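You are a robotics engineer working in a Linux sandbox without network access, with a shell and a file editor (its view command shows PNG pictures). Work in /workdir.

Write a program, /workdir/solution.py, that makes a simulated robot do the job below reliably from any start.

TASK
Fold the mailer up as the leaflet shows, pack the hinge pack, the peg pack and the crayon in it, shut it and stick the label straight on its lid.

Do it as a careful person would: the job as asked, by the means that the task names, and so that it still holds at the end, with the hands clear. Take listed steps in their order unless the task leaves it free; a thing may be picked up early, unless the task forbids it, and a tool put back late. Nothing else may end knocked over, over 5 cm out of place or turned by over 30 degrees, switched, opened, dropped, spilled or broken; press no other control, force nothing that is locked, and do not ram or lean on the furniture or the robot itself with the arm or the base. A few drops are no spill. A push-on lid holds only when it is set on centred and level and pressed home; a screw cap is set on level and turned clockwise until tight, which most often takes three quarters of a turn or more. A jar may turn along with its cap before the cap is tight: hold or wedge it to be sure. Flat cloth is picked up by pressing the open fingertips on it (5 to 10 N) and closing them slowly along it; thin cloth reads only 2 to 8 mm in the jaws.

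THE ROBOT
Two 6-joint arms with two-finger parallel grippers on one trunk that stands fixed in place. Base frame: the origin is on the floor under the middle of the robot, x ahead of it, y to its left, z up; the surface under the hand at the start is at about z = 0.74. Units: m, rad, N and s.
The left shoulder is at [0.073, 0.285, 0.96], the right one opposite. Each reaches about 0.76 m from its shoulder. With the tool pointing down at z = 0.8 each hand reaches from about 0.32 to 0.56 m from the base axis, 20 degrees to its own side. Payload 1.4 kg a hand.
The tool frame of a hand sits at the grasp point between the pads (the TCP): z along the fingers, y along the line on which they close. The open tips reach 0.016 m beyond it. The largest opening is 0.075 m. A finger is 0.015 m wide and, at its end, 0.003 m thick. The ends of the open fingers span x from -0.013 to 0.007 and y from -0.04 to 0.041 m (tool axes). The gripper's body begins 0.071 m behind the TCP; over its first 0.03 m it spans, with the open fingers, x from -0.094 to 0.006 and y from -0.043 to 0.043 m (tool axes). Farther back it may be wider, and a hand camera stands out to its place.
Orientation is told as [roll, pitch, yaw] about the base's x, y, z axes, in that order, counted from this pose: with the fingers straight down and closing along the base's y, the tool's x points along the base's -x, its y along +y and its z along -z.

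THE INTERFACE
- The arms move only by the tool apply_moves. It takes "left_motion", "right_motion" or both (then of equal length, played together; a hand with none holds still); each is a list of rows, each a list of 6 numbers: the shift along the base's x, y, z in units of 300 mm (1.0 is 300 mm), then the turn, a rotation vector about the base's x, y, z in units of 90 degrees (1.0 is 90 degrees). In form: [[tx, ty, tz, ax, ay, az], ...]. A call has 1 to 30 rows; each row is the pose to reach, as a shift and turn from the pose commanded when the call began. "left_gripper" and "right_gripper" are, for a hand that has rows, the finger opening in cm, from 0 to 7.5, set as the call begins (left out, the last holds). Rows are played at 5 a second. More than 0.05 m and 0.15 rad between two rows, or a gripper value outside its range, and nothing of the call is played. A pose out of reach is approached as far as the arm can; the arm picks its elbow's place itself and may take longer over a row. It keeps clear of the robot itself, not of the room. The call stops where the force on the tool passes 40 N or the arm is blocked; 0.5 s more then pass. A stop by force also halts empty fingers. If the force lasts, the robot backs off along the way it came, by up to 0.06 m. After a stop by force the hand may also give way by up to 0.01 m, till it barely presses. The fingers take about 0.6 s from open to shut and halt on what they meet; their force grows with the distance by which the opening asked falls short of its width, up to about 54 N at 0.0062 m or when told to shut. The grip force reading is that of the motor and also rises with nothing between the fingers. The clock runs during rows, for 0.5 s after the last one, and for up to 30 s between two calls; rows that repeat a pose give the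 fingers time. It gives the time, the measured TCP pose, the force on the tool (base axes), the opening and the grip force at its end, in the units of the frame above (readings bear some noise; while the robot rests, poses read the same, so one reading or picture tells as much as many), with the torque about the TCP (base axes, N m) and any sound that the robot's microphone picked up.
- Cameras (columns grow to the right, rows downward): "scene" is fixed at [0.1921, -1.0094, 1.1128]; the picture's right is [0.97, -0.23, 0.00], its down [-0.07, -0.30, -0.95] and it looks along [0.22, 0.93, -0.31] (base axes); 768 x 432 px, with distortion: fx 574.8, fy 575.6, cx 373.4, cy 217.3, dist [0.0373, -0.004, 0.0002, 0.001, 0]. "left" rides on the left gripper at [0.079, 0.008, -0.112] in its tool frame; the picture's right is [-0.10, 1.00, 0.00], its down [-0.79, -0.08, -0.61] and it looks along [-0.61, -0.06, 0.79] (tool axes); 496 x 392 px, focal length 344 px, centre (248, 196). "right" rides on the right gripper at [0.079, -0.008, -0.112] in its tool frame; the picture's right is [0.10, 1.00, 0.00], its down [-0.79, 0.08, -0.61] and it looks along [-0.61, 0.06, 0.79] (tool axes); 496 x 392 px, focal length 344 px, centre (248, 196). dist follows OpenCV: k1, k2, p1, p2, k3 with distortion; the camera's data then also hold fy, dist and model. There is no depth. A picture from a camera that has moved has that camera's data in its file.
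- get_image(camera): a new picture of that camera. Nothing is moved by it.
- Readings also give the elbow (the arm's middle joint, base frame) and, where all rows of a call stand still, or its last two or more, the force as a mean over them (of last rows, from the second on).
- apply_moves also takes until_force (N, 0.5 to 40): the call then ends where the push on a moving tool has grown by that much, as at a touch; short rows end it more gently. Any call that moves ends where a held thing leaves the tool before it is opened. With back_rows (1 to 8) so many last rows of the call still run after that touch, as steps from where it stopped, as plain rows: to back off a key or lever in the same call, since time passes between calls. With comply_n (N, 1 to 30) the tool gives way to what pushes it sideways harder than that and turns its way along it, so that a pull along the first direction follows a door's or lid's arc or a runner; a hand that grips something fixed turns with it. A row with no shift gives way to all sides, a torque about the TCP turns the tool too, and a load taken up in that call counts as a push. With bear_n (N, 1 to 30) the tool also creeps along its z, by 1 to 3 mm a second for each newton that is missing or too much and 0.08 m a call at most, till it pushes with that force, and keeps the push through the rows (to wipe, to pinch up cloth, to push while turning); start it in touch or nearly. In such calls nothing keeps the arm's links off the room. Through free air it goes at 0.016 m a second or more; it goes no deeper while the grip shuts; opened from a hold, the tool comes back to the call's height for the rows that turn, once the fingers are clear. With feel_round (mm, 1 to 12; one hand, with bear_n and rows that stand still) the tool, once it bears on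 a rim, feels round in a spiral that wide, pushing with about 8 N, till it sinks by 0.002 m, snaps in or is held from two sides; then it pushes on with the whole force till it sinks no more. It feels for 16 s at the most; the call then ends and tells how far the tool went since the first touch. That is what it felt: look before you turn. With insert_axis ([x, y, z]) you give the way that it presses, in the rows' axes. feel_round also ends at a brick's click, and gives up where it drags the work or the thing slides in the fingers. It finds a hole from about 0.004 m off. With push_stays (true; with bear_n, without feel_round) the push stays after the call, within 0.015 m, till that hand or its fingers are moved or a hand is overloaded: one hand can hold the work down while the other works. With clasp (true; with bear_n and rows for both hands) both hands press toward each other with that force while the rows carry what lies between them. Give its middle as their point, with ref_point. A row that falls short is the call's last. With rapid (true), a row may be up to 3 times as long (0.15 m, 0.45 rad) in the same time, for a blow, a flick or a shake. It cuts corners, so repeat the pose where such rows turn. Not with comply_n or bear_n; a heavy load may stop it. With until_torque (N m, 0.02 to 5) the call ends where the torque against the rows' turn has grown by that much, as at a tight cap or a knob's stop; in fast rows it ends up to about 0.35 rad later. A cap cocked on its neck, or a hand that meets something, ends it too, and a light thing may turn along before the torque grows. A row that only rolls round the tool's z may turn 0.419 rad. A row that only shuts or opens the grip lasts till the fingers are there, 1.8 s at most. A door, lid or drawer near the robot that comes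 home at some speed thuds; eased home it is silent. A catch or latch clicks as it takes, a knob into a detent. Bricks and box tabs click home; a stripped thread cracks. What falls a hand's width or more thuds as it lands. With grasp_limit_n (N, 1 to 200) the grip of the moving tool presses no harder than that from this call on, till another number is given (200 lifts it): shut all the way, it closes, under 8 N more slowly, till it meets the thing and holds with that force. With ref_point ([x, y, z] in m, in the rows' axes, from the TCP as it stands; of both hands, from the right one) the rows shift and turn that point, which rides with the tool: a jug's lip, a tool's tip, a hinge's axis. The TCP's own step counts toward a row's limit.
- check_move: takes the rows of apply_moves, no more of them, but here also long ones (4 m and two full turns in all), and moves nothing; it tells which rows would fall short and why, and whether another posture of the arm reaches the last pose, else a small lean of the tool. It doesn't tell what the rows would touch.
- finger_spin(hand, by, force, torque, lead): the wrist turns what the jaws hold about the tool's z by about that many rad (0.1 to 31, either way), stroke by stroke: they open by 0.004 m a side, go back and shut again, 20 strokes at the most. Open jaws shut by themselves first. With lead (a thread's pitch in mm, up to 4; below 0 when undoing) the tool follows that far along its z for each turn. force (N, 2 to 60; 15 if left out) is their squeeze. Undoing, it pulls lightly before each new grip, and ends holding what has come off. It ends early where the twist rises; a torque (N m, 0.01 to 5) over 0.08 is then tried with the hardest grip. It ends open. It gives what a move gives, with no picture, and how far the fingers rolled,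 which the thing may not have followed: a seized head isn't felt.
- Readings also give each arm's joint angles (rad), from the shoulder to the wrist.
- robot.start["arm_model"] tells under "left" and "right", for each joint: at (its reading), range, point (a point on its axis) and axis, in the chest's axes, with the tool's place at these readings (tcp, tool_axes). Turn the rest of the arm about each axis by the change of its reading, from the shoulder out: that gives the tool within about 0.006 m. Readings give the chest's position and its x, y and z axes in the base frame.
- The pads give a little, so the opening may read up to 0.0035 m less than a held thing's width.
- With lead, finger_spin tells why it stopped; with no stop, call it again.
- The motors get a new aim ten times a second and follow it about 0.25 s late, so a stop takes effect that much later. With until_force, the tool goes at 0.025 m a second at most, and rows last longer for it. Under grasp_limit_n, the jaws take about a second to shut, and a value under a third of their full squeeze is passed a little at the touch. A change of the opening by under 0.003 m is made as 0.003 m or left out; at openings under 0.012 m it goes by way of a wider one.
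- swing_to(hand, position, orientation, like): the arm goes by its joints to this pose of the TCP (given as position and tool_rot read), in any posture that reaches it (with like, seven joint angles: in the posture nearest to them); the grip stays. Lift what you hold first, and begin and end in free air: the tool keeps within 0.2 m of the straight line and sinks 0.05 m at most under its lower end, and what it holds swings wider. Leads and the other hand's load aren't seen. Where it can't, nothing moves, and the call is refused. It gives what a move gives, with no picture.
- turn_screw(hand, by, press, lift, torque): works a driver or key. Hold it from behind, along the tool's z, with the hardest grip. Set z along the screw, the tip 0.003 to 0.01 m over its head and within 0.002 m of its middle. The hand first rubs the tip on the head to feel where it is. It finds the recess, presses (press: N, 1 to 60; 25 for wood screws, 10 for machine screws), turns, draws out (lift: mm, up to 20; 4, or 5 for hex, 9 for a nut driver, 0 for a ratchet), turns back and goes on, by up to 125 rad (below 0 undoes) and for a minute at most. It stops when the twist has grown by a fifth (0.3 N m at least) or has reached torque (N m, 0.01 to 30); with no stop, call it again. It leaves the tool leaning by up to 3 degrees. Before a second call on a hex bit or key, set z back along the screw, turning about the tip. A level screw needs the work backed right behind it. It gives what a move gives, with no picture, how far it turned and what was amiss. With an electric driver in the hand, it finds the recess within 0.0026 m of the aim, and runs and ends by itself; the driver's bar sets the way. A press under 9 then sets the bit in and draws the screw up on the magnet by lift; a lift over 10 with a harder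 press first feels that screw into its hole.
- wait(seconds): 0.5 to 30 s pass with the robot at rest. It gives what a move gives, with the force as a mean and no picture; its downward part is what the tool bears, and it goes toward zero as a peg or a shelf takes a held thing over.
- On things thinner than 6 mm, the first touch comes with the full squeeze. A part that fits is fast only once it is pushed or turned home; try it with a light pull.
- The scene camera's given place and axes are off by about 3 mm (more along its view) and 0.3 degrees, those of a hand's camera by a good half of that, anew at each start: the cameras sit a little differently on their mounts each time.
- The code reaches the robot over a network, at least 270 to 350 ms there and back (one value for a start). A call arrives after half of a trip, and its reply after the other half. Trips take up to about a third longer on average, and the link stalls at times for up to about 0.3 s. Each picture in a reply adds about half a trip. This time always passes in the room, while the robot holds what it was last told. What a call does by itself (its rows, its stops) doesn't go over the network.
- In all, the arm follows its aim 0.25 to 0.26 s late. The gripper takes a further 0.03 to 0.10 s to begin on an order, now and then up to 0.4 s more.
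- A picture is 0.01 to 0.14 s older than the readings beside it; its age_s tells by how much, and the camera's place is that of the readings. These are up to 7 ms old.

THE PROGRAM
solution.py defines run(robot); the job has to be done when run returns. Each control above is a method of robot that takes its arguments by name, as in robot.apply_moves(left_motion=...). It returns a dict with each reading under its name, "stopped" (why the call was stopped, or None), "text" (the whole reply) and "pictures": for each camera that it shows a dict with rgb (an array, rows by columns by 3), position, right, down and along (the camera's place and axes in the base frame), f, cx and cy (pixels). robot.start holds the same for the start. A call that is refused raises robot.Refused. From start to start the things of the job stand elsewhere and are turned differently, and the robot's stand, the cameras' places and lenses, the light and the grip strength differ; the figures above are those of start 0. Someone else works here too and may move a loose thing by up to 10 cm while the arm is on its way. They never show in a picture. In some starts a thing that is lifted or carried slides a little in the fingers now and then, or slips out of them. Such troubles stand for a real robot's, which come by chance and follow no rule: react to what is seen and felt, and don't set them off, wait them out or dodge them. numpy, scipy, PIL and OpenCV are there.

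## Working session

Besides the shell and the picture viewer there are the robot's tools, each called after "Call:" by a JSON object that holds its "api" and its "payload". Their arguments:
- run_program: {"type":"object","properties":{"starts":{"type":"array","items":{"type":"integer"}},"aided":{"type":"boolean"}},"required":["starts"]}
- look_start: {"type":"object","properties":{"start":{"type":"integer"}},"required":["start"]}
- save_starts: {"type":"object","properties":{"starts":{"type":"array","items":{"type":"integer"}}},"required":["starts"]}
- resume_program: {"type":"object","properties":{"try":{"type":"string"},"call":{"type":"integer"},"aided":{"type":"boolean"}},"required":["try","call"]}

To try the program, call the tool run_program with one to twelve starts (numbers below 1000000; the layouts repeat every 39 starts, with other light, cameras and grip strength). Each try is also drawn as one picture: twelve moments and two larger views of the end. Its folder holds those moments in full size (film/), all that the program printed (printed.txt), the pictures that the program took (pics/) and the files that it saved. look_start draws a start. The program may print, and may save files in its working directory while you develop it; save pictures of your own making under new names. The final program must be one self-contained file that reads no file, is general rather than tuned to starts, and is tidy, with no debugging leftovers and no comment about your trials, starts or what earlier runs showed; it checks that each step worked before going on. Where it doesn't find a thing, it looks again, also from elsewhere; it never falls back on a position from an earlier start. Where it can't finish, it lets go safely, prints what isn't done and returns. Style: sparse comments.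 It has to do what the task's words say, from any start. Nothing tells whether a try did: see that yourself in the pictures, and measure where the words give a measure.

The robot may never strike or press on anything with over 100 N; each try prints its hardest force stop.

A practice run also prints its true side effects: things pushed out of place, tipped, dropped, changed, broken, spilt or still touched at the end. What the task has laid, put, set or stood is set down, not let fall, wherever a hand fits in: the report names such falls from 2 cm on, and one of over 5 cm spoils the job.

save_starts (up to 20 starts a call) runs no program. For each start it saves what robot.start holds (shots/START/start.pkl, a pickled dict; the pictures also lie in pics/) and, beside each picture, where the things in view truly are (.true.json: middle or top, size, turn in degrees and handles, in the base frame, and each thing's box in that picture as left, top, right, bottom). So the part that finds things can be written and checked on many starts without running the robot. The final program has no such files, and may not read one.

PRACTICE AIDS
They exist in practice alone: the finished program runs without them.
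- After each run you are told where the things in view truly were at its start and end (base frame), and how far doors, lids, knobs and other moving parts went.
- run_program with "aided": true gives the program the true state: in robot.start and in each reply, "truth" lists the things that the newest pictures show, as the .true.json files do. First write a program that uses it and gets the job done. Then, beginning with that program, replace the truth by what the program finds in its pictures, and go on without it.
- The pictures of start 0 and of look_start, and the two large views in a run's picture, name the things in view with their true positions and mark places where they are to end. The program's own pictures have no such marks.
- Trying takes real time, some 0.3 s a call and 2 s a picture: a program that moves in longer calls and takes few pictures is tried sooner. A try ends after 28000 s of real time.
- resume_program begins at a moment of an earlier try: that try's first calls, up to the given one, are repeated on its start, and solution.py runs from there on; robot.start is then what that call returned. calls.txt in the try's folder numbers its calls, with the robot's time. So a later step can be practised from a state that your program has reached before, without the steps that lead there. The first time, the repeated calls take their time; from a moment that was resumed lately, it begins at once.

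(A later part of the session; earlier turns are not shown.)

```bash
cd /workdir && cat src/h_shut.py src/cb_track.py && cat lg sm && ./sm 066
```

```text
class Shutting(Packing):
    """Places on the lid are told as (x, along it from its hinge, out from its inner face)."""

    @staticmethod
    def lid_axes(angle):
        return np.column_stack([EX, (0, -sin(angle), cos(angle)), (0, -cos(angle), -sin(angle))])

    def on_lid(self, side, angle, lean, opening, place, force=(0, 0, 0)):
        """(stance, place, force) for the finger that is on the lid's inner side."""
        A = self.lid_axes(angle)
        return self.stance(side, A @ lean, EX, A @ EZ * opening / 2), vec(0, BASE_Y + 1, 59.5) + A @ place, A @ force

    def pliers(self, side, opening, x, gap, force=(0, 0, 0), angle=0):
        return self.on_lid(side, angle, (np.interp(x, (66, 120), (2.5 if side < 0 else 1.5, 1.3)), 1, 0), opening, (x, 50, gap), force)

    def hold_lid(self, side):
        for _ in range(3):
            S, place, _ = self.pliers(side, 0, 62, 0)
            self.run(S, self.way(side, S(*place + vec(95, 0, 50)), 110), 'beside', grip=40, grasp_limit_n=200)
            self.run(S, S(*place), 'around', step=20, rest=1)
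            self.run(S, S.arm.aim, 'pinch', grip=0)
            S.arm.anchor = S(*place)
            if 1 < S.arm.width < 6:
                return
            self.run(S, [S.arm.aim] * 2 + [S(*place + 100 * EX)], 'off', grip=40)
            self.look()
        raise Trouble('the lid could not be taken hold of')

    def wing(self, side):
        """Sweeps a wing forward with one finger, then squeezes it flat on the lid, and holds on."""
        def at(a, opening=50, reach=32):
            normal = vec(-sin(a), 0, cos(a))
            x, _, gap = vec(LID_X + reach * cos(a), 0, reach * sin(a)) - 3 * normal
            return self.pliers(side, opening, x, gap, normal * 140 / reach)

        for _ in range(3):
            S, place, _ = self.pliers(side, 50, 165, 0)
            if S.where()[2] > 140:
                self.run(S, self.way(side, S(*place), 110), 'beside', grip=50, grasp_limit_n=200)
            self.against([self.pliers(side, 50, 165, 0), self.pliers(side, 50, 160, -20), self.pliers(side, 50, 122, -18)],
                         'behind', grip=50, step=25)
            self.against([at(a) for a in (10, 30, 55, 80, 105, 132)], 'sweep', step=10)
            self.against([self.pliers(side, 26, 65, 20, (-1.5, 0, -1))], 'close', grip=26, step=8)
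            self.against([self.pliers(side, 6, 66, 4.5)], 'close', grip=0, step=8)
            S, place, _ = self.pliers(side, 6, 66, 4.5)
            S.arm.anchor, self.angles['wing', side] = S(*place), 172
            if 4.2 < S.arm.width < 14:
                return
            self.leave_wing(side)
        raise Trouble('a wing of the lid would not fold')

    def leave_wing(self, side):
        self.against([self.pliers(side, 34, 70, 27, (-2, 0, 0)), self.pliers(side, 34, 90, 27), self.pliers(side, 34, 150, 20)],
                     'leave', grip=34, step=14)
        self.angles['wing', side] = 103

    def wings(self):
        self.hold_lid(-1)
        self.wing(1)
        S, place, _ = self.pliers(-1, 0, 165, 0)
        self.run(S, [S.arm.aim] * 2 + [S(*place)], 'off', grip=50)
        self.wing(-1)
        self.leave_wing(1)

    def tuck(self, angle=35):
        """The left hand leans the lid forward; the right folds the tuck flap and takes that corner between its tips."""
        def at(a, opening=46, reach=30, moment=240):
            normal = vec(0, -sin(a), cos(a))
            place = vec(42, 104.7 + reach * cos(a), reach * sin(a)) - 3 * normal
            return self.corner(angle, opening, place, normal * moment / reach)

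        path = [self.pliers(-1, 6, 66, 4.5, angle=a) for a in np.linspace(0, angle, 6)[1:]]
        self.run(path[0][0], [S(*place, -7 * EZ) for S, place, _ in path], 'lean', step=12, rest=1)
        path[-1][0].arm.anchor = path[-1][0](*path[-1][1])
        self.against([self.corner(angle, 50, place) for place in ((130, 140, -25), (42, 170, -35), (42, 146, -14))],
                     'behind', grip=50, step=25)
        for a, reach in ((10, 42), (30, 42), (55, 40), (80, 36), (100, 33)):
            self.against([at(a, 50, reach, 320)], 'sweep', step=10)
        S, place, _ = at(118, 32, 35, 0)
        self.against([(S, place, -3 * EZ)], 'close', grip=14, grasp_limit_n=14, step=6)

        def presser(*angles):
            return [S(*place, -4.5 * EZ) for S, place, _ in (self.corner(a, 32, (42, 89, 29)) for a in angles)]

        holder = [self.pliers(-1, 6, 66, 4.5, angle=a) for a in (43, 51)]
        self.go('lower', step=10, left=[S(*place) for S, place, _ in holder], right=presser(43, 51))
        away = [self.pliers(-1, 16, x, gap, angle=a)[1] for x, gap, a in ((70, 10, 52), (88, 10, 57), (108, 10, 63), (122, 5, 60))]
        self.go('leave', grip={'left': 16}, step=14, rest=1, left=[holder[-1][0](*place) for place in away] + [self.stance(-1, (1.5, -.4, 1), EX)(135, 15, 100)],
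                right=presser(52, 58, 65, 71, 74))

    def corner(self, angle, opening, place, force=(0, 0, 0), back=30):
        A = self.lid_axes(angle)
        S = self.stance(1, A @ vec(0, cos(back), -sin(back)) + .4 * EX, EX, A @ vec(0, sin(back), cos(back)) * opening / 2)
        return S, vec(0, BASE_Y + 1, 59.5) + A @ place, A @ force

    def press_lid(self):
        def at(angle, back, opening, force):
            S, place, _ = self.corner(angle, -opening, (42, 78, -1.5), back=back)
            return S(*place, -force * EZ)

        S = self.stance(1, EZ)
        self.run(S, at(73, 48, 44, 3), 'open', grip=44, step=10, rest=1)
        self.run(S, at(77, 60, 58, 4), 'open', grip=58, step=10, rest=1)
        self.run(S, [at(a, a - 15, 58, force) for a, force in ((83, 5), (88, 6), (90, 10))], 'press', step=5, rest=3)
        self.run(S, [at(a, a - 15, 58, 0) for a in (90, 84, 60)], 'ease', step=10)

    def push_home(self, force):
        """Presses down a lid that stands ajar with its tuck flap behind the front wall."""
        S, angle = self.stance(1, (.2, -.3, 1)), self.angles['lid']
        touches = [vec(0, BASE_Y + 1, 59.5) + self.lid_axes(a) @ (0, 90, -2) for a in np.linspace(angle, 90, 4)]
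        self.run(S, self.way(1, S(*touches[0] + 20 * EZ), 130), 'over', grip=0)
        self.run(S, [S(*p, -f * EZ) for p, f in zip(touches, (0, 3, 5, force))], 'press', step=6, rest=3)
        self.run(S, self.lift_off(S, 40), 'off', step=12)

    def shut(self):
        self.wings()
        self.look(1)
        self.tuck()
        self.press_lid()
        del self.blocks['lid']
        self.angles.update({('wing', -1): 103, 'back': 91})
        for force in (9, 13, 17, None):
            self.look(sway=25, guesses=[{'lid': lid, 'tuck': tuck} for lid, tuck in ((91, 88), (82, 95), (72, 100), (62, 65), (45, 65))])
            if self.measure('lid', 20, 95) > (89.5 if force == 9 else 87):
                return
            if force:
                self.push_home(force)
        raise Trouble('the lid would not stay shut')


class Wireframe:
    """The edges of the mailer's panels, to find its place and fold angles in pictures."""
    CORNER = vec(-230, -120)

    def __init__(self):
        self.names = list(PANELS)
        self.owner = np.zeros((400, 460), np.uint8)
        for k, (_, _, _, outline) in enumerate(PANELS.values()):
            cv2.fillPoly(self.owner, [np.round((np.array(outline) - self.CORNER) * 8).astype(np.int32)], k + 1, shift=3)
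        rows = []
        for k, (_, _, _, outline) in enumerate(PANELS.values()):
            for point, step in zip(*along(outline, 5)):
                across = 2 * unit(step[::-1] * (1, -1))
                # On a crease, two panels meet and the later one is that which folds.
                pair = self.panel_at(point + np.array([across, -across]))
                rows += [(k, pair.max() if pair.min() >= 0 else -1, *point, z, *step, 0) for z in (0, CARD)]
        for slot in SLOTS:
            rows += [(0, -1, *point, CARD, *step, 0) for point, step in zip(*along(slot, 5))]
        rows = np.array(rows)
        (self.panel, self.crease), self.points, self.steps = rows[:, :2].T.astype(int), rows[:, 2:5], rows[:, 5:]

    def panel_at(self, points):
        x, y = np.moveaxis(np.round(np.clip(points[..., :2] - self.CORNER, 0, (459, 399))).astype(int), -1, 0)
        return self.owner[y, x].astype(int) - 1

    def visible(self, angles, eye):
        """The edge points that an eye sees, and their steps, in the box frame."""
        Rs, ts = map(np.array, zip(*fold(angles).values()))
        keep = np.array([abs(angles.get(name, 0)) > 25 for name in self.names] + [True])[self.crease]
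        panel = self.panel[keep]
        points = np.einsum('nij,nj->ni', Rs[panel], self.points[keep]) + ts[panel]
        steps = np.einsum('nij,nj->ni', Rs[panel], self.steps[keep])
        near, far = np.einsum('ki,kij->kj', eye - ts, Rs)[:, None], (points - ts[:, None]) @ Rs
        share = (CARD / 2 - near[..., 2:]) / (far - near + 1e-9)[..., 2:]
        hit = self.panel_at(near + (far - near) * share) == np.arange(len(Rs))[:, None]
        seen = ~(hit & (share[..., 0] > 0) & (share[..., 0] < 1)).any(0)
        return points[seen], steps[seen]

    def scores(self, views, spots, angles, width, mean=False):
        """How well the views agree with the mailer at each of these spots, which lie near each other."""
        R, t = placed(np.mean(spots, 0))
        Rs, ts = map(np.array, zip(*map(placed, spots)))
        total, weights = 0, 1e-3
        for view in views:
            points, steps = self.visible(angles, R.T @ (view.place - t))
            pixels = view.pixels(points @ R.T + t).clip(-1e4, 1e4)
            points, steps = points @ Rs.transpose(0, 2, 1) + ts[:, None], steps @ Rs.transpose(0, 2, 1)
            strength, length = view.edges(points, steps, width)
            # Edges that fall on each other in the picture count once.
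            length = np.minimum(length, 6)
            crowd = np.exp(-cdist(pixels, pixels, 'sqeuclidean') / 10) @ length.mean(0) / 5.6
            weight = length * view.sample(view.clear, points) / np.maximum(crowd, 1.4) / 4
            total, weights = total + ((strength - .55) * weight).sum(1), weights + weight.sum(1)
        return total / weights if mean else total

    def place(self, views, spot, angles, sway):
        """The best (x, y, yaw) within `sway` mm of `spot`."""
        found = spot
        while True:
            reach = np.arange(-3, 4) * sway / 3 if sway < 30 else np.arange(-sway, sway + 1, 10)
            spots = found + np.array(np.meshgrid(reach, reach, np.arange(-3, 4) * min(sway, 45) / 7.5)).reshape(3, -1).T
            width, strips = 4. if sway > 12 else 2. if sway > 4 else .7, np.array_split(spots, len(spots) // 350 + 1)
            found = spots[np.concatenate([self.scores(views, strip, angles, width) for strip in strips]).argmax()]
            sway = min(.4 * sway, 11)
            if sway < .9:
                return found

    def angle(self, views, spot, angles, name, low, high):
        """The best fold angle of one panel between two bounds."""
        def score(a, width):
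            return self.scores(views, [spot], {**angles, name: a}, width)[0]

        rough = max(np.arange(low, high + .1, 3), key=lambda a: score(a, 2.))
        return max(rough + np.arange(-3, 3.1, .75), key=lambda a: score(a, .7))
#!/bin/bash
# lg run [from line] [cols]; hides the walls that are locked
for d in /workdir/runs/$1*; do echo $d; tail -n +${2:-1} $d/log.txt | sed -E 's/stopped in row [0-9]+ \([a-z]+ hand\): the held thing left the tool; the commanded pose is now the( measured one)?/LEFT/g' | if [ -z "$ALL" ]; then sed -E 's/ (t|i|o|fe|be)[LR]\??=(8[5-9]|9[0-5])//g'; else cat; fi | cut -c1-${3:-220}; done
#!/bin/bash
# sm RUN: one-screen summary of each try
for d in /workdir/runs/$1*; do echo "## ${d##*/}: strokes $(grep -c stroke $d/log.txt) stops $(grep -c STOP $d/log.txt) reach $(grep -c 'OUT OF' $d/log.txt)"; grep -E '^==|MEASURE|!!!|TROUBLE|Error|clicks|CHECK' $d/log.txt | sed -E 's/== (\w+) at call ([0-9]+).*/[\1 \2]/; s/ +MEASURE //; s/ true /\//; s/ +/ /g' | tr '\n' ';' | cut -c1-${2:-700}; echo; done
## 066_start18: strokes 5 stops 2 reach 0
[survey 26];[A 103];beL 82/82 ;beR 90/88 ;[B 152];F 85/86 ;feL -8/-8 ;feL 84/84 ;feR -8/-8 ;feR 84/84 ;[front 204];B 86/86 ;[raised 227]; clicks 2; clicks 2;[box 293]; CHECK hinge(-45,7,13) y89 t0 peg p(8,5,12) y89 t0 crayo(51,1,12) y-90 t0 label(462,103,75) y34 t0;[packed 338];L 88/88 ;L 92/92 ;[shut 388];[done 447]; CHECK hinge(-47,-1,13) y-90 t0 peg p(7,-3,12) y89 t0 crayo(51,-6,12) y89 t0 label(-2,2,59) y1 t3;

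## 066_start19: strokes 2 stops 6 reach 0
[survey 26];[A 54];beL 84/85 ;beR 90/92 ;[B 111];F 86/86 ;feL -8/-8 ;feL 85/84 ;feR -10/-8 ;feR 84/84 ;[front 171];B 84/85 ;B 86/87 ;[raised 192]; clicks 2; clicks 2;[box 261]; CHECK hinge(-43,1,13) y-90 t0 peg p(10,3,12) y-90 t0 crayo(53,0,12) y-90 t0 label(218,174,75) y-2 t0;[packed 359];L 89/89 ;L 91/92 ;[shut 404];[done 445]; CHECK hinge(-44,-6,13) y-90 t0 peg p(10,-3,12) y-90 t0 crayo(53,-7,12) y-90 t0 label(-1,-1,59) y1 t3;

## 066_start20: strokes 3 stops 2 reach 1
[survey 26];[A 65];beL 84/84 ;beR 88/87 ;[B 110];F 86/86 ;feL -9/-9 ;feL 84/84 ;feR -10/-9 ;feR 84/84 ;[front 170];B 86/87 ;[raised 193]; clicks 2; clicks 2;[box 259]; CHECK hinge(-43,2,13) y-90 t0 peg p(12,1,12) y-90 t0 crayo(58,1,12) y-90 t0 label(296,210,75) y31 t0;[packed 310];L 92/92 ;[shut 348];[done 385]; CHECK hinge(-43,-4,13) y-89 t0 peg p(13,-4,12) y-89 t0 crayo(59,-4,12) y-90 t0 label(3,4,59) y1 t3;

## 066_start21: strokes 2 stops 1 reach 2
[survey 26];[A 77];beL 86/86 ;beR 87/87 ;[B 122];F 84/85 ;feL -6/-5 ;feL 84/84 ;feR -5/-5 ;feR 84/84 ;[front 175];B 86/87 ;[raised 192]; clicks 2; clicks 2;[box 257]; CHECK hinge(-40,-2,13) y-90 t0 peg p(13,-1,12) y-90 t0 crayo(55,4,12) y-89 t0 label(413,-22,75) y19 t0;[packed 311];L 72/73 ;L 92/92 ;[shut 353];[done 409]; CHECK hinge(-41,-7,13) y-90 t0 peg p(13,-7,12) y-89 t0 crayo(56,-1,12) y-88 t0 label(1,2,59) y1 t3;

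## 066_start22: strokes 5 stops 1 reach 2
[survey 26];[A 87];beL 82/84 ;beR 88/88 ;B 32/33 ; LOOK err [-3. 3.5 0.3] moved [-10.3 -3.9 -0.3] score 1.01 !!!;[B 173];F 84/84 ;feL -1/-1 ; LOOK err [-2.3 3.6 -0.1] moved [-1.6 1.3 -0.3] score 1.11 !!!;feL 89/84 ;feR -0/-1 ; LOOK err [-1.6 3.6 0.9] moved [ 0.6 -1. 0. ] score 1.14 !!!;feR 82/84 ;[front 226];B 83/84 ;B 86/87 ;[raised 241]; clicks 2; clicks 2;[box 306]; CHECK hinge(-42,0,13) y-90 t0 peg p(12,-2,12) y-90 t0 crayo(56,5,12) y-89 t0 label(181,94,75) y17 t0;[packed 351];L 72/73 ;L 91/91 ;[shut 394];[done 428]; CHECK hinge(-43,-5,13) y-90 t0 peg p(13,-9,12) y89 t0 crayo(58,-7,12) y88 t0 label(0,0,59) y-1 t3;

## 066_start23: strokes 2 stops 4 reach 0
[survey 26];[A 86];beL 86/86 ;beR 88/89 ;[B 130];F 86/86 ;feL -8/-8 ;feL 87/84 ;feR -9/-8 ;feR 84/84 ;[front 185];B 87/88 ;[raised 208]; clicks 2; clicks 2;[box 281]; CHECK hinge(-44,1,13) y-90 t0 peg p(10,4,12) y89 t0 crayo(57,-1,12) y-90 t0 label(385,3,75) y4 t0;[packed 326];L 82/83 ;L 82/83 ;L 82/83 ;L 82/83 ;TROUBLE the lid would not stay shut;

## 066_start24: strokes 4 stops 2 reach 1
[survey 26];[A 100];beL 89/89 ;beR 89/88 ;[B 144];F 85/86 ;feL -8/-8 ;feL 84/84 ;feR -8/-8 ;feR 84/85 ;[front 198];B 85/86 ;[raised 221]; clicks 2; clicks 2;[box 289]; CHECK hinge(-42,-1,13) y-90 t0 peg p(12,3,12) y89 t0 crayo(55,1,12) y-90 t0 label(415,4,75) y-8 t0;[packed 343];L 72/74 ;L 91/92 ;[shut 385];[done 419]; CHECK hinge(-42,-4,13) y-90 t0 peg p(12,-2,12) y89 t0 crayo(56,-5,12) y89 t0 label(0,0,59) y0 t3;

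## 066_start26: strokes 2 stops 2 reach 7
[survey 30];[A 86];beL 82/83 ;beR 88/87 ;[B 133];F 86/85 ;feL -8/-8 ;feL 83/84 ;feR -8/-8 ;feR 84/84 ;[front 192];B 87/88 ;[raised 215]; clicks 2; clicks 2;[box 283]; CHECK hinge(-45,3,13) y-90 t0 peg p(9,2,12) y-90 t0 crayo(56,-0,12) y-89 t0 label(530,162,75) y31 t0;[packed 340];L 73/75 ;L 91/92 ;[shut 382]; LOOK err [ 1.3 -0.6 7.3] moved [ 1.1 0.9 -16.2] score 1.13 !!!; LOOK err [ 0.8 -1.1 4.3] moved [ -0.5 -0.5 -16. ] score 1.50 !!!;[done 448]; CHECK hinge(-46,-0,13) y88 t0 peg p(8,-3,12) y89 t0 crayo(57,-7,12) y-90 t0 label(-0,3,61) y4 t1;

## 066_start27: strokes 3 stops 3 reach 0
[survey 26];[A 91];beL 84/86 ;beR 89/88 ;B 41/42 ;[B 163];F 86/86 ;feL -9/-9 ;feL 84/84 ;feR -10/-9 ;feR 84/85 ;[front 216];B 85/86 ;[raised 227]; clicks 2; clicks 2;[box 296]; CHECK hinge(-42,2,13) y-90 t0 peg p(10,2,12) y-90 t0 crayo(52,2,12) y-89 t0 label(376,50,75) y-11 t0;[packed 350];L 88/90 ;L 91/92 ;[shut 395];[done 427]; CHECK hinge(-42,-7,13) y-90 t0 peg p(11,-7,12) y-90 t0 crayo(53,-7,12) y-90 t0 label(-1,0,59) y0 t3;
```

```bash
cd /workdir && cat pp.py && ALL=1 ./lg 066_start23 1 260 | sed -n '/== packed/,$p' | tail -60
```

```text
import sys,pickle,glob,cv2,numpy as np
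# p.py cols scale run:call ...
ims=[]
for a in sys.argv[3:]:
    run,ns=a.split(':')
    for n in ns.split(','):
        for f in glob.glob(f'/workdir/runs/{run}/p{int(n):03d}_*.pkl'):
            im=np.ascontiguousarray(pickle.load(open(f,'rb'))['pic']['rgb'][...,::-1])
            if im.shape[1]>600: im=np.ascontiguousarray(im[30:422,150:646])
            cv2.putText(im,a.split(':')[0][-7:]+' '+n,(3,16),0,.55,(0,255,255),2); ims.append(cv2.resize(im,None,fx=float(sys.argv[2]),fy=float(sys.argv[2]),interpolation=cv2.INTER_AREA))
c=int(sys.argv[1])
while len(ims)%c: ims.append(ims[0]*0)
cv2.imwrite('/workdir/v/m.png',np.vstack([np.hstack(ims[i:i+c]) for i in range(0,len(ims),c)]))
339 close t873 L(-68,53,110) d(-2,-0,0) F(-2,-2,1) g4 R(67,54,110) d(-8,7,18) F(0,-1,3) g5  M402,7,-90 wR=172 B?=90 F?=89 wL=172
340 leave t875 L(-148,50,110) d(2,-2,0) F(1,1,-0) g34 R(67,55,109) d(-10,7,19) F(-1,-0,6) g5  M403,7,-91 wR=172 B=90 F?=89 wL=92
341 behind t877 L(-121,96,106) d(1,-2,-3) F(0,-1,1) g50 R(67,55,110) d(-9,10,20) F(-1,1,5) g5  M403,7,-91 wR=172 B=90 F?=89 wL=92
342 sweep t881 L(-62,52,114) d(-1,-13,-5) F(1,-3,-0) g50 R(61,57,109) d(3,29,16) F(1,2,2) g5  M412,13,-94 wR=172 B?=90 F?=89 wL=125
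343 close t882 L(-60,54,114) d(2,2,1) F(0,-0,-0) g26 R(63,58,110) d(-4,17,16) F(-1,2,3) g5  M410,13,-94 wR=172 B?=90 F?=89 wL=143
344 close t884 L(-62,58,114) d(4,4,5) F(0,-0,2) g6 R(64,56,110) d(-11,9,18) F(-2,-0,2) g5  M407,12,-92 wR=172 B?=90 F?=89 wL=172
345 leave t886 L(-63,57,113) d(12,6,24) F(-0,1,5) g6 R(148,53,111) d(-2,1,1) F(1,0,0) g34  M409,10,-89 wR=104 B?=90 F?=89 wL=172
346 look t892 R(196,-71,168) d(1,-1,-2) F(-0,-1,-1) g0  M409,10,-88 wR=104 B=91 F=90 wL=172
347 img right M409,10,-88 wR=104 B=91 F=90 wL=172
348 img scene M409,10,-88 wR=104 B=91 F=90 wL=172
   LOOK err [-0.3  1.4 -0.2] moved [10.2  3.4  2. ] score 1.59 
349 lean t896 L(-61,20,103) d(15,16,40) F(0,-1,7) g5  M411,9,-87t1 wR=103 B=91 L=35 F=90 wL=172
350 behind t899 L(-60,20,103) d(11,1,19) F(1,-1,4) g5 R(43,8,192) d(1,1,3) F(1,1,1) g50  M411,10,-88t1 wR=103 B=91 L=36 F=90 wL=172
351 sweep t902 L(-64,24,104) d(14,-29,-12) F(1,-3,1) g6 R(43,-13,172) d(-8,33,17) F(-1,4,5) g49  M414,15,-87 wR=103 B=91 L=35 F=90 wL=172 T=22
352 sweep t903 L(-63,24,104) d(5,-22,-17) F(0,-3,0) g6 R(43,-17,158) d(-10,28,17) F(1,3,5) g50  M414,14,-87 wR=103 B=91 L=35 F=90 wL=172 T=44
353 sweep t905 L(-61,22,105) d(-4,-8,-18) F(-0,-0,-2) g6 R(44,-16,143) d(-10,16,18) F(-1,1,6) g50  M414,14,-87 wR=103 B=91 L=34 F=90 wL=172 T=67
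354 sweep t906 L(-60,19,105) d(-11,10,-14) F(-1,1,-0) g6 R(46,-9,131) d(-6,-5,15) F(1,-3,4) g50  M413,14,-87 wR=103 B=91 L=34 F?=90 wL=172 T=87
355 sweep t908 L(-57,15,104) d(-14,24,-4) F(-1,3,-0) g5 R(50,3,121) d(-0,-23,2) F(-1,-2,2) g50  M412,11,-84 wR=103 B?=91 L=35 F?=90 wL=172 T=110
356 close t910 L(-61,18,103) d(5,-8,3) F(-0,-3,1) g6 R(46,-0,120) d(-1,13,14) F(1,1,4) g37  M414,12,-83 wR=103 B?=91 L=36 F?=90 wL=172 T=116
357 lower t912 L(-63,11,92) d(3,-4,2) F(-1,-2,-0) g6 R(44,-13,102) d(-8,18,21) F(-1,0,5) g34  M416,15,-84 wR=103 B?=91 L=52 F?=90 wL=172 T=116
358 leave t916 L(-122,10,84) d(13,-5,-16) F(0,0,-1) g16 R(42,-25,76) d(-12,17,31) F(-1,0,-0) g13 STOP8r held thing left the tool; the commanded p M426,18,-83 wR=103 B?=91 L=81 F=90 wL=103 T=97
361  t920 L(-136,15,97) d(-1,-0,-3) F(-1,-1,-0) g16 R(42,-25,71) d(-13,17,26) F(-1,0,4) g13  M427,18,-83 wR=103 B?=91 L=83 F=90 wL=103 T=96
362 open t922 R(45,-40,68) d(-5,10,7) F(0,0,0) g44  M425,17,-84 wR=103 B?=91 L=82 F=90 wL=103 T=96
363 open t923 R(46,-48,68) d(-7,15,13) F(0,-0,3) g58  M425,17,-84 wR=103 B?=91 L=82 F=90 wL=103 T=96
364 press t927 R(45,-45,65) d(-24,43,46) F(4,-5,18) g58  
365 ease t930 R(43,-41,90) d(1,-1,-3) F(0,-1,0) g58  M425,17,-84 wR=103 B?=91 L=83 F=90 wL=103 T=95
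366 look t934 L(-196,-71,171) d(-1,-1,1) F(-0,-1,-1) g0 R(192,-70,169) d(-3,-0,-1) F(-0,0,-0) g0  M425,17,-84 wR=103 B?=91 L=83 F?=90 wL=103 T=95
367 img left M425,17,-84 wR=103 B?=91 L=83 F=90 wL=103 T=95
368 img right M425,17,-84 wR=103 B?=91 L=83 F=90 wL=103 T=95
369 img scene ?M425,17,-84 wR=103 B?=91 L=83 F=90 wL=103 T=95
   LOOK err [ 0.4 -0.8 -0. ] moved [16.7  4.8  4.1] score 1.47 
   MEASURE L 82 true 83 
370 over t946 R(-1,-35,97) d(-1,-1,2) F(-1,2,1) g0  ?M425,17,-84 wR=103 B?=91 L=83 F=90 wL=103 T=95
371 press t951 R(-0,-35,75) d(-19,23,46) F(2,-2,16) g0  ?M425,17,-84 wR=103 B?=91 L=84 F=90 wL=103 T=95
372 off t954 R(-0,-35,110) d(0,0,-5) F(-0,-1,-0) g0  ?M425,17,-84 wR=103 B?=91 L=83 F=90 wL=103 T=95
373 look t957 L(-195,-71,170) d(-0,-1,-0) F(-0,-0,1) g0 R(197,-71,166) d(2,-1,-4) F(-1,-0,-0) g0  ?M425,17,-84 wR=103 B?=91 L=83 F=90 wL=103 T=95
374 img left ?M425,17,-84 wR=103 B?=91 L=83 F=90 wL=103 T=95
375 img right ?M425,17,-84 wR=103 B?=91 L=83 F=90 wL=103 T=95
376 img scene ?M425,17,-84 wR=103 B?=91 L=83 F=90 wL=103 T=95
   LOOK err [0.9 0.  0.3] moved [0.5 0.8 0.3] score 1.53 
   MEASURE L 82 true 83 
377 over t969 R(1,-35,96) d(1,-1,1) F(1,-0,0) g0  ?M425,17,-84 wR=103 B?=91 L=83 F=90 wL=103 T=95
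378 press t974 R(0,-35,74) d(-27,34,58) F(4,-2,21) g0  ?M425,17,-84 wR=103 B?=91 L=84 F=90 wL=103 T=95
379 off t977 R(1,-36,110) d(1,-1,-4) F(0,-0,0) g0  ?M425,17,-84 wR=103 B?=91 L=83 F=90 wL=103 T=95
380 look t981 L(-194,-71,170) d(1,-1,-0) F(0,0,0) g0 R(196,-68,167) d(1,2,-3) F(0,0,-1) g0  ?M425,17,-84 wR=103 B?=91 L=83 F=90 wL=103 T=95
381 img left ?M425,17,-84 wR=103 B?=91 L=83 F=90 wL=103 T=95
382 img right ?M425,17,-84 wR=103 B?=91 L=83 F=90 wL=103 T=95
383 img scene ?M425,17,-84 wR=103 B?=91 L=83 F=90 wL=103 T=95
   LOOK err [ 0.4 -0.5 -0.1] moved [-0.5 -0.5 -0.4] score 1.53 
   MEASURE L 82 true 83 
384 over t993 R(2,-33,97) d(2,0,3) F(0,0,1) g0  ?M425,17,-84 wR=103 B?=91 L=83 F=90 wL=103 T=95
385 press t999 R(1,-34,73) d(-36,47,69) F(3,-2,24) g0  ?M425,17,-84 wR=103 B?=91 L=83 F=90 wL=103 T=95
386 off t1002 R(2,-36,108) d(1,-2,-5) F(0,-1,-0) g0  ?M425,17,-84 wR=103 B?=91 L=83 F=90 wL=103 T=95
387 look t1005 L(-195,-71,170) d(-0,-1,-0) F(-0,0,0) g0 R(194,-69,166) d(-1,1,-4) F(-1,-1,0) g0  ?M425,17,-84 wR=103 B?=91 L=83 F=90 wL=103 T=95
388 img left ?M425,17,-84 wR=103 B?=91 L=83 F=90 wL=103 T=95
389 img right ?M425,17,-84 wR=103 B?=91 L=83 F=90 wL=103 T=95
390 img scene ?M425,17,-84 wR=103 B?=91 L=83 F=90 wL=103 T=95
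   LOOK err [0.9 0.3 0.1] moved [0.5 0.8 0.2] score 1.55 
   MEASURE L 82 true 83 
TROUBLE the lid would not stay shut
```

```bash
cd /workdir && cat src/g_pack.py src/db_carry.py; ls runs/066_start23/pics | tail -12
```

```text
class Packing(Folding):
    def fold_up(self):
        self.bring(True, self.look_at_blank)
        self.look_at_blank(CLOSE_LOOKS, False)
        self.back_ears()
        if self.spot[0] < 376:
            self.raise_back(False)
        self.bring(False, lambda: self.look(sway=25))
        self.front_wall()
        self.front_ears()
        self.raise_back(True)
        self.side_walls()

    def inside(self, name):
        x, y, _ = self.R.T @ (placed(self.blocks[name][0])[1] - self.t)
        return abs(x) < 90 and abs(y) < 50

    def berth(self, name):
        """The (spot, floor) for an item in the box: beside those that are in, else on top of them."""
        others = [self.blocks[other] for other in SIZES if other != name and self.inside(other)]
        length, width, _ = self.blocks[name][1] / 2
        footprint = np.array([(x, y, 1) for x in np.linspace(-width, width, 5) for y in np.linspace(-length, length, 9)])

        def gap(x):
            return min([8] + [distance((footprint + x * EX) @ self.R.T + self.t, *other).min() for other in others])

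        x = max(np.arange(width - 76, 77 - width), key=lambda x: gap(x) - abs(x - PACKING[name]) / 20)
        floor = CARD if gap(x) > 3 else CARD + max(size[2] for _, size in others)
        return self.spot + self.R @ EX * x - 90 * EZ, floor

    def pack(self, name):
        for _ in range(7):
            taken = self.pick(name, [PACKING_LEAN])
            if taken is None:
                self.put_aside(name, self.covered([self.spot], [rectangle(-190, 190, -130, 130)]))
                continue
            arrived = self.set_down(name, *taken, *self.berth(name), 80, 8)
            views = [self.view(HAND[taken[0]])]
            self.look()
            if arrived:
                self.sight(name, views + self.views, 40)
            else:
                self.search(name, views + self.views)
            if self.inside(name):
                return
        raise Trouble(f'the {name} could not be packed')


PACKING = {'hinge pack': -42, 'peg pack': 12, 'crayon': 54}
PACKING_LEAN = 29


class Carrying(Surveying):
    @staticmethod
    def holding(spot, lean, z):
        """The pose for an item at `spot`; the hand leans along its yaw, and has its camera on that side."""
        R, t = placed(spot)
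        R = tool_axes(R @ vec(sin(lean), 0, cos(lean)), R @ EX)
        return t + z * EZ - R @ TIP, R

    def grasp_ease(self, name, side, spot, lean):
        poses = [self.holding(spot, lean, z) for z in (4, 40, 85)]
        return self.ease(side, poses, self.blocks[name][1][1] + 24, but=[name])

    def grasp(self, name, leans, anywhere):
        """The easiest way to take an item, as (ease, side, spot, lean): by its middle, or if need be near an end."""
        middle, size = self.blocks[name]
        ways = []
        for off in (0, size[0] / 2 - 15, 15 - size[0] / 2)[:3 if anywhere else 1]:
            for lean, half, side in product(leans, (0, 180), sorted(HAND, key=lambda s: s * middle[1])):
                spot = middle + placed(middle)[0] @ EX * off + half * EZ
                ways.append((self.grasp_ease(name, side, spot, lean) - 3 * bool(off), side, spot, lean))
            if max(way[0] for way in ways) > 5:
                break
        return max(ways, key=lambda way: way[0])

    def aside(self, side):
        hand = HAND[side]
        if -side * self.rig.arm[hand].tip[1] < 240:
            self.go('aside', **{hand: self.way(side, self.aloft(side, 290, 330, 170, (-.1, .1), -20), 110)})

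    def travel(self, side, pose, tag, **options):
        """Takes one hand to a pose, above the things on the table and with the other hand aside."""
        self.aside(-side)
        return self.go(tag, **{HAND[side]: self.way(side, pose, 105)}, **options)

    def pick(self, name, leans, anywhere=False):
        """Takes an item up. Returns (side, lean), or None if it cannot be taken with these leans."""
        unseen = 0
        for _ in range(7):
            ease, side, spot, lean = self.grasp(name, leans, anywhere)
            self.rig.robot.log('   grasp', name, round(ease), side, spot, lean)
            if ease < (-5 if anywhere else 3):
                return None
            hand, arm, (middle, (_, width, _)) = HAND[side], self.rig.arm[HAND[side]], self.blocks[name]

            def watching(a, z):
                p, R = self.holding(spot, a, z)
                return p + placed(spot)[0] @ EX * (z - 80 + a) * .6, R

            views = np.roll([(a, z) for z in (90, 125) for a in (0, 12, lean)], 2 * unseen, 0)
            view = watching(*self.easiest(side, views, lambda c: [watching(*c)], 75, 5))
            self.travel(side, view, 'over', grip={hand: 75}, grasp_limit_n=200, rest=2)
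            if not self.sight(name, [self.view(hand)]):
                self.search(name)
                unseen += 1
                if unseen < 3:
                    continue
                self.travel(side, view, 'over')
            shift = self.blocks[name][0] - middle
            shift[2] = wrap(shift[2], 180)
            if np.linalg.norm(shift) > 20 or self.blocks[name][1][1] != width:
                continue
            spot = spot + shift
            self.go('near', {hand: min(75, width + 26)}, rest=1, **{hand: self.holding(spot, lean, 42)})
            lag = (arm.aim[0] - arm.p) * vec(1, 1, 0)
            p, R = self.holding(spot, lean, 4)
            if self.go('down', step=15, rest=1, retries=0, **{hand: (p + lag, R)}) and arm.tip[2] < TABLE + 13:
                self.go('grip', {hand: 0}, grasp_limit_n=18, rest=1)
                if abs(arm.width - width + 1.5) < 5 and self.carry(name, side, [self.rise(hand, 30)], 'lift'):
                    self.load = name, side, lean, spot
                    return side, lean
            self.go('open', {hand: min(75, width + 26)}, grasp_limit_n=200, **{hand: [arm.aim] * 3 + [self.rise(hand, 90)]})

    def carry(self, name, side, path, tag, **options):
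        """Moves a hand with an item in it. False if the item is gone."""
        arm = self.rig.arm[HAND[side]]
        for _ in range(4):
            done = self.go(tag, retries=0, **{HAND[side]: path}, **options)
            if arm.width < self.blocks[name][1][1] - 7:
                self.load = None
                return False
            if done:
                break
            path = self.rig.undone[HAND[side]]
        return True

    def set_down(self, name, side, lean, spot, floor=0., height=40, gap=20):
        """Carries the item to a spot, at this height, and sets it down. False if it is lost on the way."""
        hand, size = HAND[side], self.blocks[name][1]
        arm = self.rig.arm[hand]
        pose = self.holding(spot, lean, height)
        passed = np.linspace(arm.tip, pose[0], 12) * (1, 1, 0) + TABLE * EZ
        if min(distance(passed, *self.blocks[tall]).min() for tall in ('label', 'feeder')) < 130:
            height = max(height, FEEDER[2] + 28)
        path = self.way(side, pose, height, size[1], [name])
        if not self.carry(name, side, path, 'carry', step=30, rest=1):
            return False
        lag = (arm.aim[0] - arm.p) * vec(1, 1, 0)
        p, R = self.holding(spot, lean, floor + 2)
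        if not self.carry(name, side, [(p + lag, R)], 'lower', step=14, rest=1):
            return False
        self.go('release', {hand: size[1] + gap}, grasp_limit_n=200, step=25, **{hand: [arm.aim] * 3 + [self.rise(hand, 100)]})
        self.blocks[name], self.load = (spot, size), None
        return True

    def parking(self, name, side, lean, needed):
        """A spot out of the way from which the item is easily packed."""
        here, base = self.blocks[name][0], self.rig.arm[HAND[side]].points[0]
        gap = np.min([distance(GROUND, *block) for other, block in self.blocks.items() if other != name] +
                     [ndimage.distance_transform_edt(~(needed | self.taken)) * CELL, self.inland + 15], 0)
        reach = np.linalg.norm((GROUND - base)[..., :2], axis=2)
        score = 4 * np.minimum(gap, 75) - .3 * np.linalg.norm(GROUND[..., :2] - here[:2], axis=2) - abs(reach - 400) / 2
        score[(gap < 45) | (reach > 540) | (side * GROUND[..., 1] > 0)] = -np.inf
        spots = []
        while np.isfinite(score.max()) and len(spots) < 60:
            place = GROUND[best(score)][:2]
            score[np.linalg.norm(GROUND[..., :2] - place, axis=2) < 30] = -np.inf
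            facing = np.degrees(np.arctan2(*(base[:2] - place)[::-1]))
            spots += [np.r_[place, facing + turned] for turned in (0, -35, 35, -70, 70)]
        for least in (9, 4):
            for spot in spots:
                if all(self.grasp_ease(name, side, spot, a) > least for a in {lean, PACKING_LEAN}):
                    return spot
        raise Trouble(f'there is no room to put the {name} aside')

    def put_aside(self, name, needed):
        for _ in range(5):
            taken = self.pick(name, (0, 15, -15, PACKING_LEAN, 42, -30, 55), True)
            if taken is None:
                self.search(name)
            elif self.set_down(name, *taken, self.parking(name, *taken, needed), height=100 if name == 'crayon' else 45):
                return
        raise Trouble(f'the {name} could not be put aside')
417_left.json
417_left.png
418_right.json
418_right.png
419_scene.json
419_scene.png
424_left.json
424_left.png
425_right.json
425_right.png
426_scene.json
426_scene.png
```

```bash
cd /workdir && python pp.py 3 1.0 066_start23:347,367,368,369,388,389
```

```text
(no output)
```

View /workdir/v/m.png

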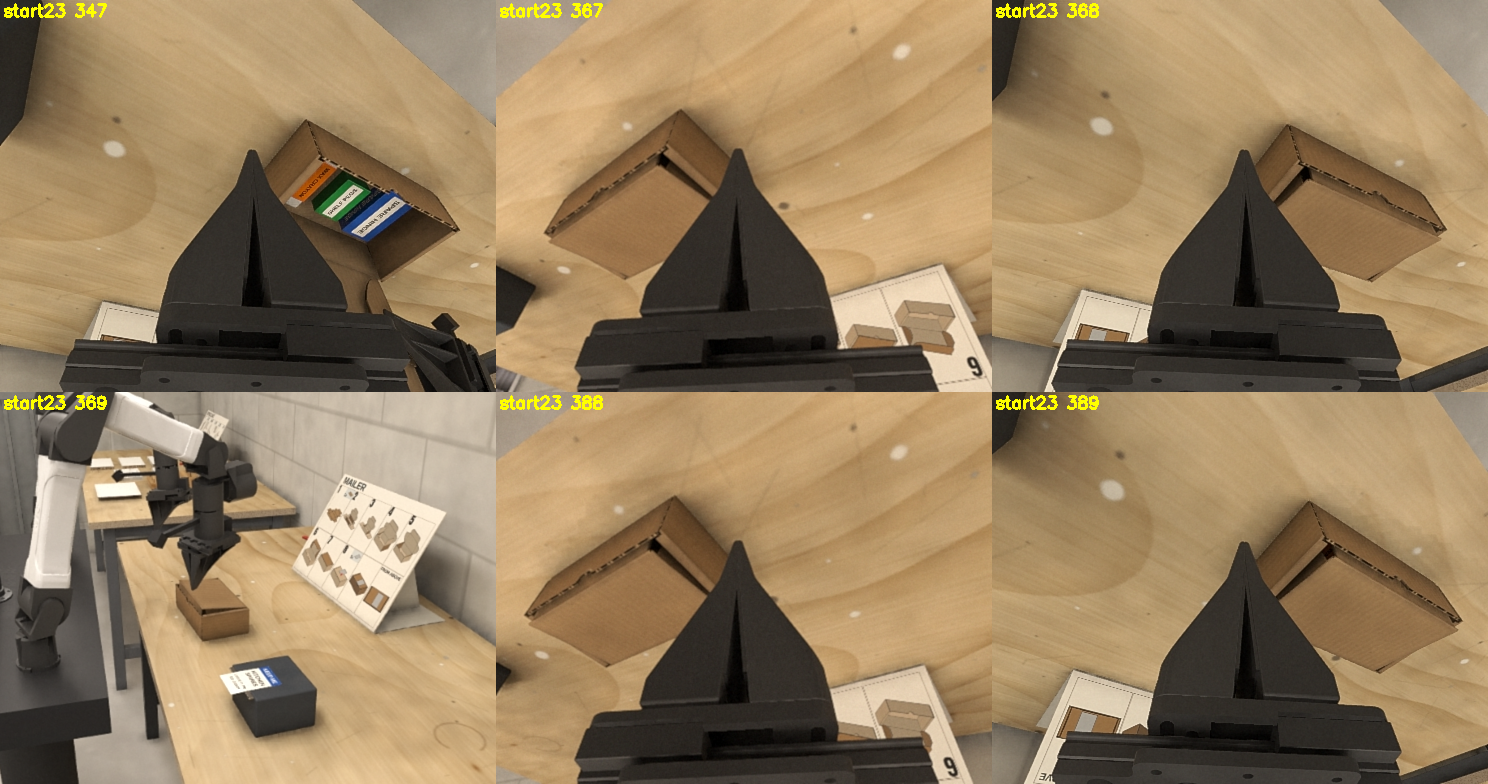

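```bash
cd /workdir && cat /tmp/trk.py /tmp/rec.py; cat dev.py | head -150
```

```text
import pickle,sys
f=open(f'/workdir/runs/{sys.argv[1]}/rec.pkl','rb'); last={}; prev=0
while True:
    try: d=pickle.load(f)
    except EOFError: break
    for n in sys.argv[2:]:
        T=d['T'].get(n); 
        if T is None: continue
        v=([round(x*1e3) for x in T['centre']],T.get('yaw'),T.get('tilt'))
        if last.get(n)!=v: print(d['n'],d['tag'],n,v)
        last[n]=v
import pickle,sys
def recs(run):
    f=open(f'/workdir/runs/{run}/rec.pkl','rb')
    while True:
        try: yield pickle.load(f)
        except EOFError: return
# development hooks: exec'd after the src parts
import os, pickle, time, glob
np.set_printoptions(precision=1, suppress=True, linewidth=220)
SHORT = {'front wall':'front','back wall':'back','lid':'lid','tuck flap':'tuck','outer wall':'outer','wall top':'top','inner wall':'inner','lid wing':'wing','front ear':'front ear','back ear':'back ear'}
def tname(n):
    w = n.split()[1:]
    if w[0] in HANDS: return (SHORT[' '.join(w[1:])], -1 if w[0]=='left' else 1)
    return SHORT[' '.join(w)]
def abbr(k): return k[0].upper() if isinstance(k,str) else ''.join(w[0] for w in k[0].split())+'LR'[k[1]>0]
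class Spy:
    """wraps the robot: logs, keeps truth"""
    def __init__(s, robot, n=0):
        s.r=robot; s.start=robot.start; s.Refused=robot.Refused; s.n=n; s.T={}; s.seen=[]; s.tag=''; s.job=None; s.stage=None
        s.f=open('log.txt','a'); s.rec=open('rec.pkl','ab'); s.note(robot.start); s.t0=time.time()
    def log(s,*a): print(*a,file=s.f,flush=True)
    def note(s,r):
        t=r.get('truth') or []
        if isinstance(t,dict): t=t['things']
        s.seen=[x['name'] for x in t]
        for x in t: s.T[x['name']]=x
    def angles(s): return {tname(n):x['now'] for n,x in s.T.items() if n.startswith('mailer') and 'now' in x}
    def box(s):
        m=s.T['mailer']; return turn(EZ,m['yaw']),vec(m['centre'][0]*1e3,m['centre'][1]*1e3,740)
    def state(s):
        if 'mailer' not in s.T: return ''
        m=s.T['mailer']
        if s.angles().get('lid',0)>85: return ''
        return ('' if 'mailer' in s.seen else '?')+f"M{m['centre'][0]*1e3:.0f},{m['centre'][1]*1e3:.0f},{m['yaw']:.0f}"+(f"t{m['tilt']}" if m.get('tilt') else '')+' '+' '.join(abbr(tname(n))+('' if n in s.seen else '?')+f"={x['now']:.0f}" for n,x in s.T.items() if n.startswith('mailer') and 'now' in x and abs(x['now'])>1.9 and not('ear' in n and 83<x['now']<93) and not(s.angles().get(('outer',-1),0)>88 and s.angles().get(('top',-1),0)>80 and re.search('outer|top|inner',n)))
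    def __getattr__(s,name):
        f=getattr(s.r,name)
        def call(**k):
            r=f(**k); s.n+=1; s.note(r); j=s.job
            d=dict(n=s.n,name=name,tag=s.tag,T=dict(s.T),seen=s.seen,r={x:y for x,y in r.items() if x not in('pictures','text','truth')})
            if j is not None: d['aim']={h:a.aim for h,a in j.rig.arm.items()}; d['box']=(j.R,j.t)
            if name=='get_image':
                pickle.dump(dict(d,pic=r['pictures'][k['camera']],last={x:y for x,y in j.rig.reply.items() if x not in('pictures','text','truth')}),open(f"p{s.n:03d}_{k['camera']}.pkl",'wb'))
                s.log(s.n,'img',k['camera'],s.state())
            else:
                out=[]
                for h in HANDS:
                    if h+'_motion' not in k or j is None: continue
                    R=Rotation.from_euler('xyz',r[h+'_tool_rot']).as_matrix()@TOOL_DOWN; p=np.array(r[h+'_position'])*1e3
                    p,R=j.rig.arm[h].true((p,R),np.array(r[h+'_joint angles'])[JOINTS]); a=j.rig.arm[h].aim; I=lambda v:','.join(f'{x:.0f}' for x in v)
                    out.append(f"{h[0].upper()}({I(j.R.T@(p+R@TIP-j.t))}) d({I(j.R.T@(p+R@TIP-a[0]-a[1]@TIP))}) F({I(j.R.T@r[h+'_force'])}) g{r[h+'_gripper_width']*1e3:.0f}")
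                extra=[f'{x}: {r[x]}'[:160] for x in r if x not in KNOWN and not x.startswith('stopped') and 'allow' not in x and 'mean' not in x]
                st=re.sub(r'stopped in row (\d+) \((.)\w+ hand\): (the )?',r'STOP\1\2 ',r['stopped'] or '')[:48]
                if name!='swing_to': s.log(s.n,s.tag,f"t{r['t']:.0f}",*out,st,*[e.replace(' hand out of reach, approached as far as the arm can',' OUT OF REACH')[:30] for e in extra],s.state())
                pickle.dump(d,s.rec); s.rec.flush()
            s.tag=''
            return r
        return call
KNOWN={'stopped','stops so far','text','t','chest position','chest axes','pictures','truth','arm_model'}|{h+'_'+x for h in HANDS for x in('position','tool_rot','force','wrist_torque','gripper_width','grasp_force','joint angles','elbow')}
def save(job,name):
    spy=job.rig.robot; rig=job.rig
    d={k:v for k,v in job.__dict__.items() if k not in('rig','blank','wireframe','calibration','views')}; d['errors_']=job.calibration.errors
    pickle.dump(dict(job=d,arms={h:a.__dict__ for h,a in rig.arm.items()},n=spy.n,T=spy.T,start={k:v for k,v in spy.start.items() if k in('arm_model','chest position')}),open(f'ck_{name}.pkl','wb'))
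    spy.log(f'== {name} at call {spy.n}, real {time.time()-spy.t0:.0f}s')
def which(robot):
    if robot.start['t']<1: return ()
    q=np.r_[robot.start['left_joint angles'],robot.start['right_joint angles']][[0,1,3,4,5,6,7,8,10,11,12,13]]; found=[]
    for f in sorted(glob.glob('/workdir/runs/*/ck_*.pkl'))[::-1][:400]:
        c=pickle.load(open(f,'rb'))
        if 'q' in c['arms']['left']: found.append((abs(np.r_[c['arms']['left']['q'],c['arms']['right']['q']]-q).max(),f.split('/')[-2],f.split('ck_')[1][:-4]))
    print(min(found)); return min(found)[1:]
def begin(robot,cls,run=None,name=None,n=None):
    if run is None:
        spy=Spy(robot); job=cls(spy); spy.job=job; return job
    c=pickle.load(open(f'/workdir/runs/{run}/ck_{name}.pkl','rb'))
    spy=Spy(robot,c['n']); spy.stage=name; spy.log('resumed',run,name); spy.start=dict(robot.start,**c['start']); spy.T=dict(c['T'],**spy.T)
    job=cls(spy); spy.job=job; job.__dict__.update(c['job']); job.calibration.errors=job.errors_; job.calibration.adopt(job.errors_)
    for h,a in job.rig.arm.items():
        a.__dict__.update(c['arms'][h])
        if 'sent' not in c['arms'][h]: a.sent=a.aim
    if n: spy.n=n; job.rig.read(robot.start); [job.rig.halt(h) for h in HANDS]
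    return job
def known_errors(j,start):
    for h,e in pickle.load(open(f'/workdir/v/errors_{start}.pkl','rb')).items():
        a=j.rig.arm[h]; a.offset,a.sag,a.stand,a.mount=e; a.aim=a.true(a.sent,a.q)
    j.rig.read(j.rig.reply)

# ---- hand geometry, for the dry run and the viewer
def thick(z): return np.interp(z,[-71,-65,-5,16],[27,27,6,3])
def boxpts(x0,x1,y0,y1,z0,z1): return np.array([(x,y,z) for x in(x0,x1) for y in(y0,y1) for z in(z0,z1)],float)
def hand_parts(w):
    parts={}
    for sg in(-1,1):
        for nm,idx in (('tip',[0,1,2,-1]),('fin',None)):
            F=np.array([(7,16),(-3,16),(-13,3),(-21,-5),(7,-5)],float) if nm=='tip' else np.array([(7,-5),(-21,-5),(-40,-24),(-60,-40),(-60,-71),(6,-71)],float)
            parts[nm+'-+'[sg>0]]=np.array([(x,sg*min(w/2+t,43),z) for x,z in F for t in(0,thick(z))])
    parts['body']=boxpts(-94,6,-43,43,-101,-60)
    parts['motor']=boxpts(-72,-15,-29,29,-190,-90); parts['wrist']=boxpts(-125,-60,-29,29,-200,-140)
    parts['boom']=boxpts(-15,80,-6,6,-128,-116); parts['cam']=boxpts(74,104,-20,20,-136,-106)
    return parts
def hull_dist(A,B):
    from scipy.optimize import nnls
    M=(A[:,None]-B[None]).reshape(-1,3); W=1e4
    x,_=nnls(np.vstack([M.T,np.full(len(M),W)]),np.r_[0,0,0,W],maxiter=2000); return np.linalg.norm(M.T@x)
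def panel_pts(angles,R,t):
    return {k:(np.c_[np.array(PANELS[k][3],float),np.full(len(PANELS[k][3]),1.5)]@Q.T+u)@R.T+t for k,(Q,u) in fold(angles).items()}
def world_parts(p,R,w): return {k:v@R.T+p for k,v in hand_parts(w).items()}
def near(A,B,lim):
    ca,cb=A.mean(0),B.mean(0)
    if np.linalg.norm(ca-cb)>np.linalg.norm(A-ca,axis=1).max()+np.linalg.norm(B-cb,axis=1).max()+lim: return 99
    return hull_dist(A,B)
PLATFORM=boxpts(-200,163,-450,450,770,858)
def clearance(hands,angles,R,t,lim=8):
    H={h:world_parts(*x) for h,x in hands.items()}; P=panel_pts(angles,R,t); out={}
    for h in H:
        for k,A in H[h].items():
            if A[:,2].min()-740<lim and k[:3] not in('tip',): out[f'{h[0]}.{k}/table']=A[:,2].min()-740
            d=near(A,PLATFORM,20)
            if d<20: out[f'{h[0]}.{k}/platform']=d
            for n,B in P.items():
                if k[:3] in('tip','fin') and B[:,2].max()<745: continue
                d=near(A,B,lim)-1.5
                if d<lim: out[f'{h[0]}.{k}/{abbr(n)}']=d
    if len(H)==2:
        for k,A in H['left'].items():
            for k2,B in H['right'].items():
                d=near(A,B,20)
                if d<20: out[f'l.{k}/r.{k2}']=d
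    return out
def draw(hands,angles,R,t,views=((0,0),(90,0),(0,90)),size=300,scale=.55,title=''):
    from scipy.spatial import ConvexHull
    faces=[(v,(110,160,205) if isinstance(k,str) else (130,190,225)) for k,v in panel_pts(angles,R,t).items()]
    for h,x in hands.items():
        for k,A in world_parts(*x).items():
            c=ConvexHull(A,qhull_options='QJ')
            for sx,e in zip(c.simplices,c.equations): faces.append((A[sx],tuple(int(v*(.65+.35*abs(e[:3]@unit([.3,.5,.8])))) for v in((220,110,110) if h=='left' else (110,190,110)))))
    ims=[]
    for az,el in views:
        Q=R@turn(EZ,az); fwd=Q@vec(0,cos(el),-sin(el)); right=Q@EX; up=np.cross(right,fwd)
        im=np.full((size,size,3),255,np.uint8); c0=t+R@vec(0,20,0 if el>60 else 110)
        for v,col in sorted(faces,key=lambda f:-(f[0]@fwd).mean()+(1e4*-1 if f[0][:,2].max()<744 and el>0 else 0)):
            uv=np.round((np.c_[(v-c0)@right,-(v-c0)@up]*scale+size/2)*8).astype(np.int32)
            cv2.fillPoly(im,[uv],col,cv2.LINE_AA,3)
            if len(v)>3: cv2.polylines(im,[uv],True,(0,0,90),1,cv2.LINE_AA,3)
        ims.append(im)
    im=np.hstack(ims); cv2.putText(im,title,(3,12),0,.45,(0,0,0),1); return im
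class Fake:
    class Refused(Exception): pass
    def __init__(s,start,c=(345,0,-90)):
        S=pickle.load(open(f'/workdir/shots/{start}/start.pkl','rb')); s.start=S; s.t=0
        s.arm={h:Arm(S['arm_model'][h],vec(0,0,960)) for h in HANDS}
        s.pose={h:(np.array(S[h+'_position'])*1e3,Rotation.from_euler('xyz',S[h+'_tool_rot']).as_matrix()@TOOL_DOWN) for h in HANDS}
        s.w={h:75. for h in HANDS}; s.R=turn(EZ,c[2]); s.c=vec(c[0],c[1],740); s.angles={}; s.tag=''; s.ims=[]; s.n=0; s.check=True; s.Tt={}
    def log(s,*a):
        if 'level' not in a[0]: print(*a)
    def box(s): return s.R,s.c
    def state(s): return ""
```

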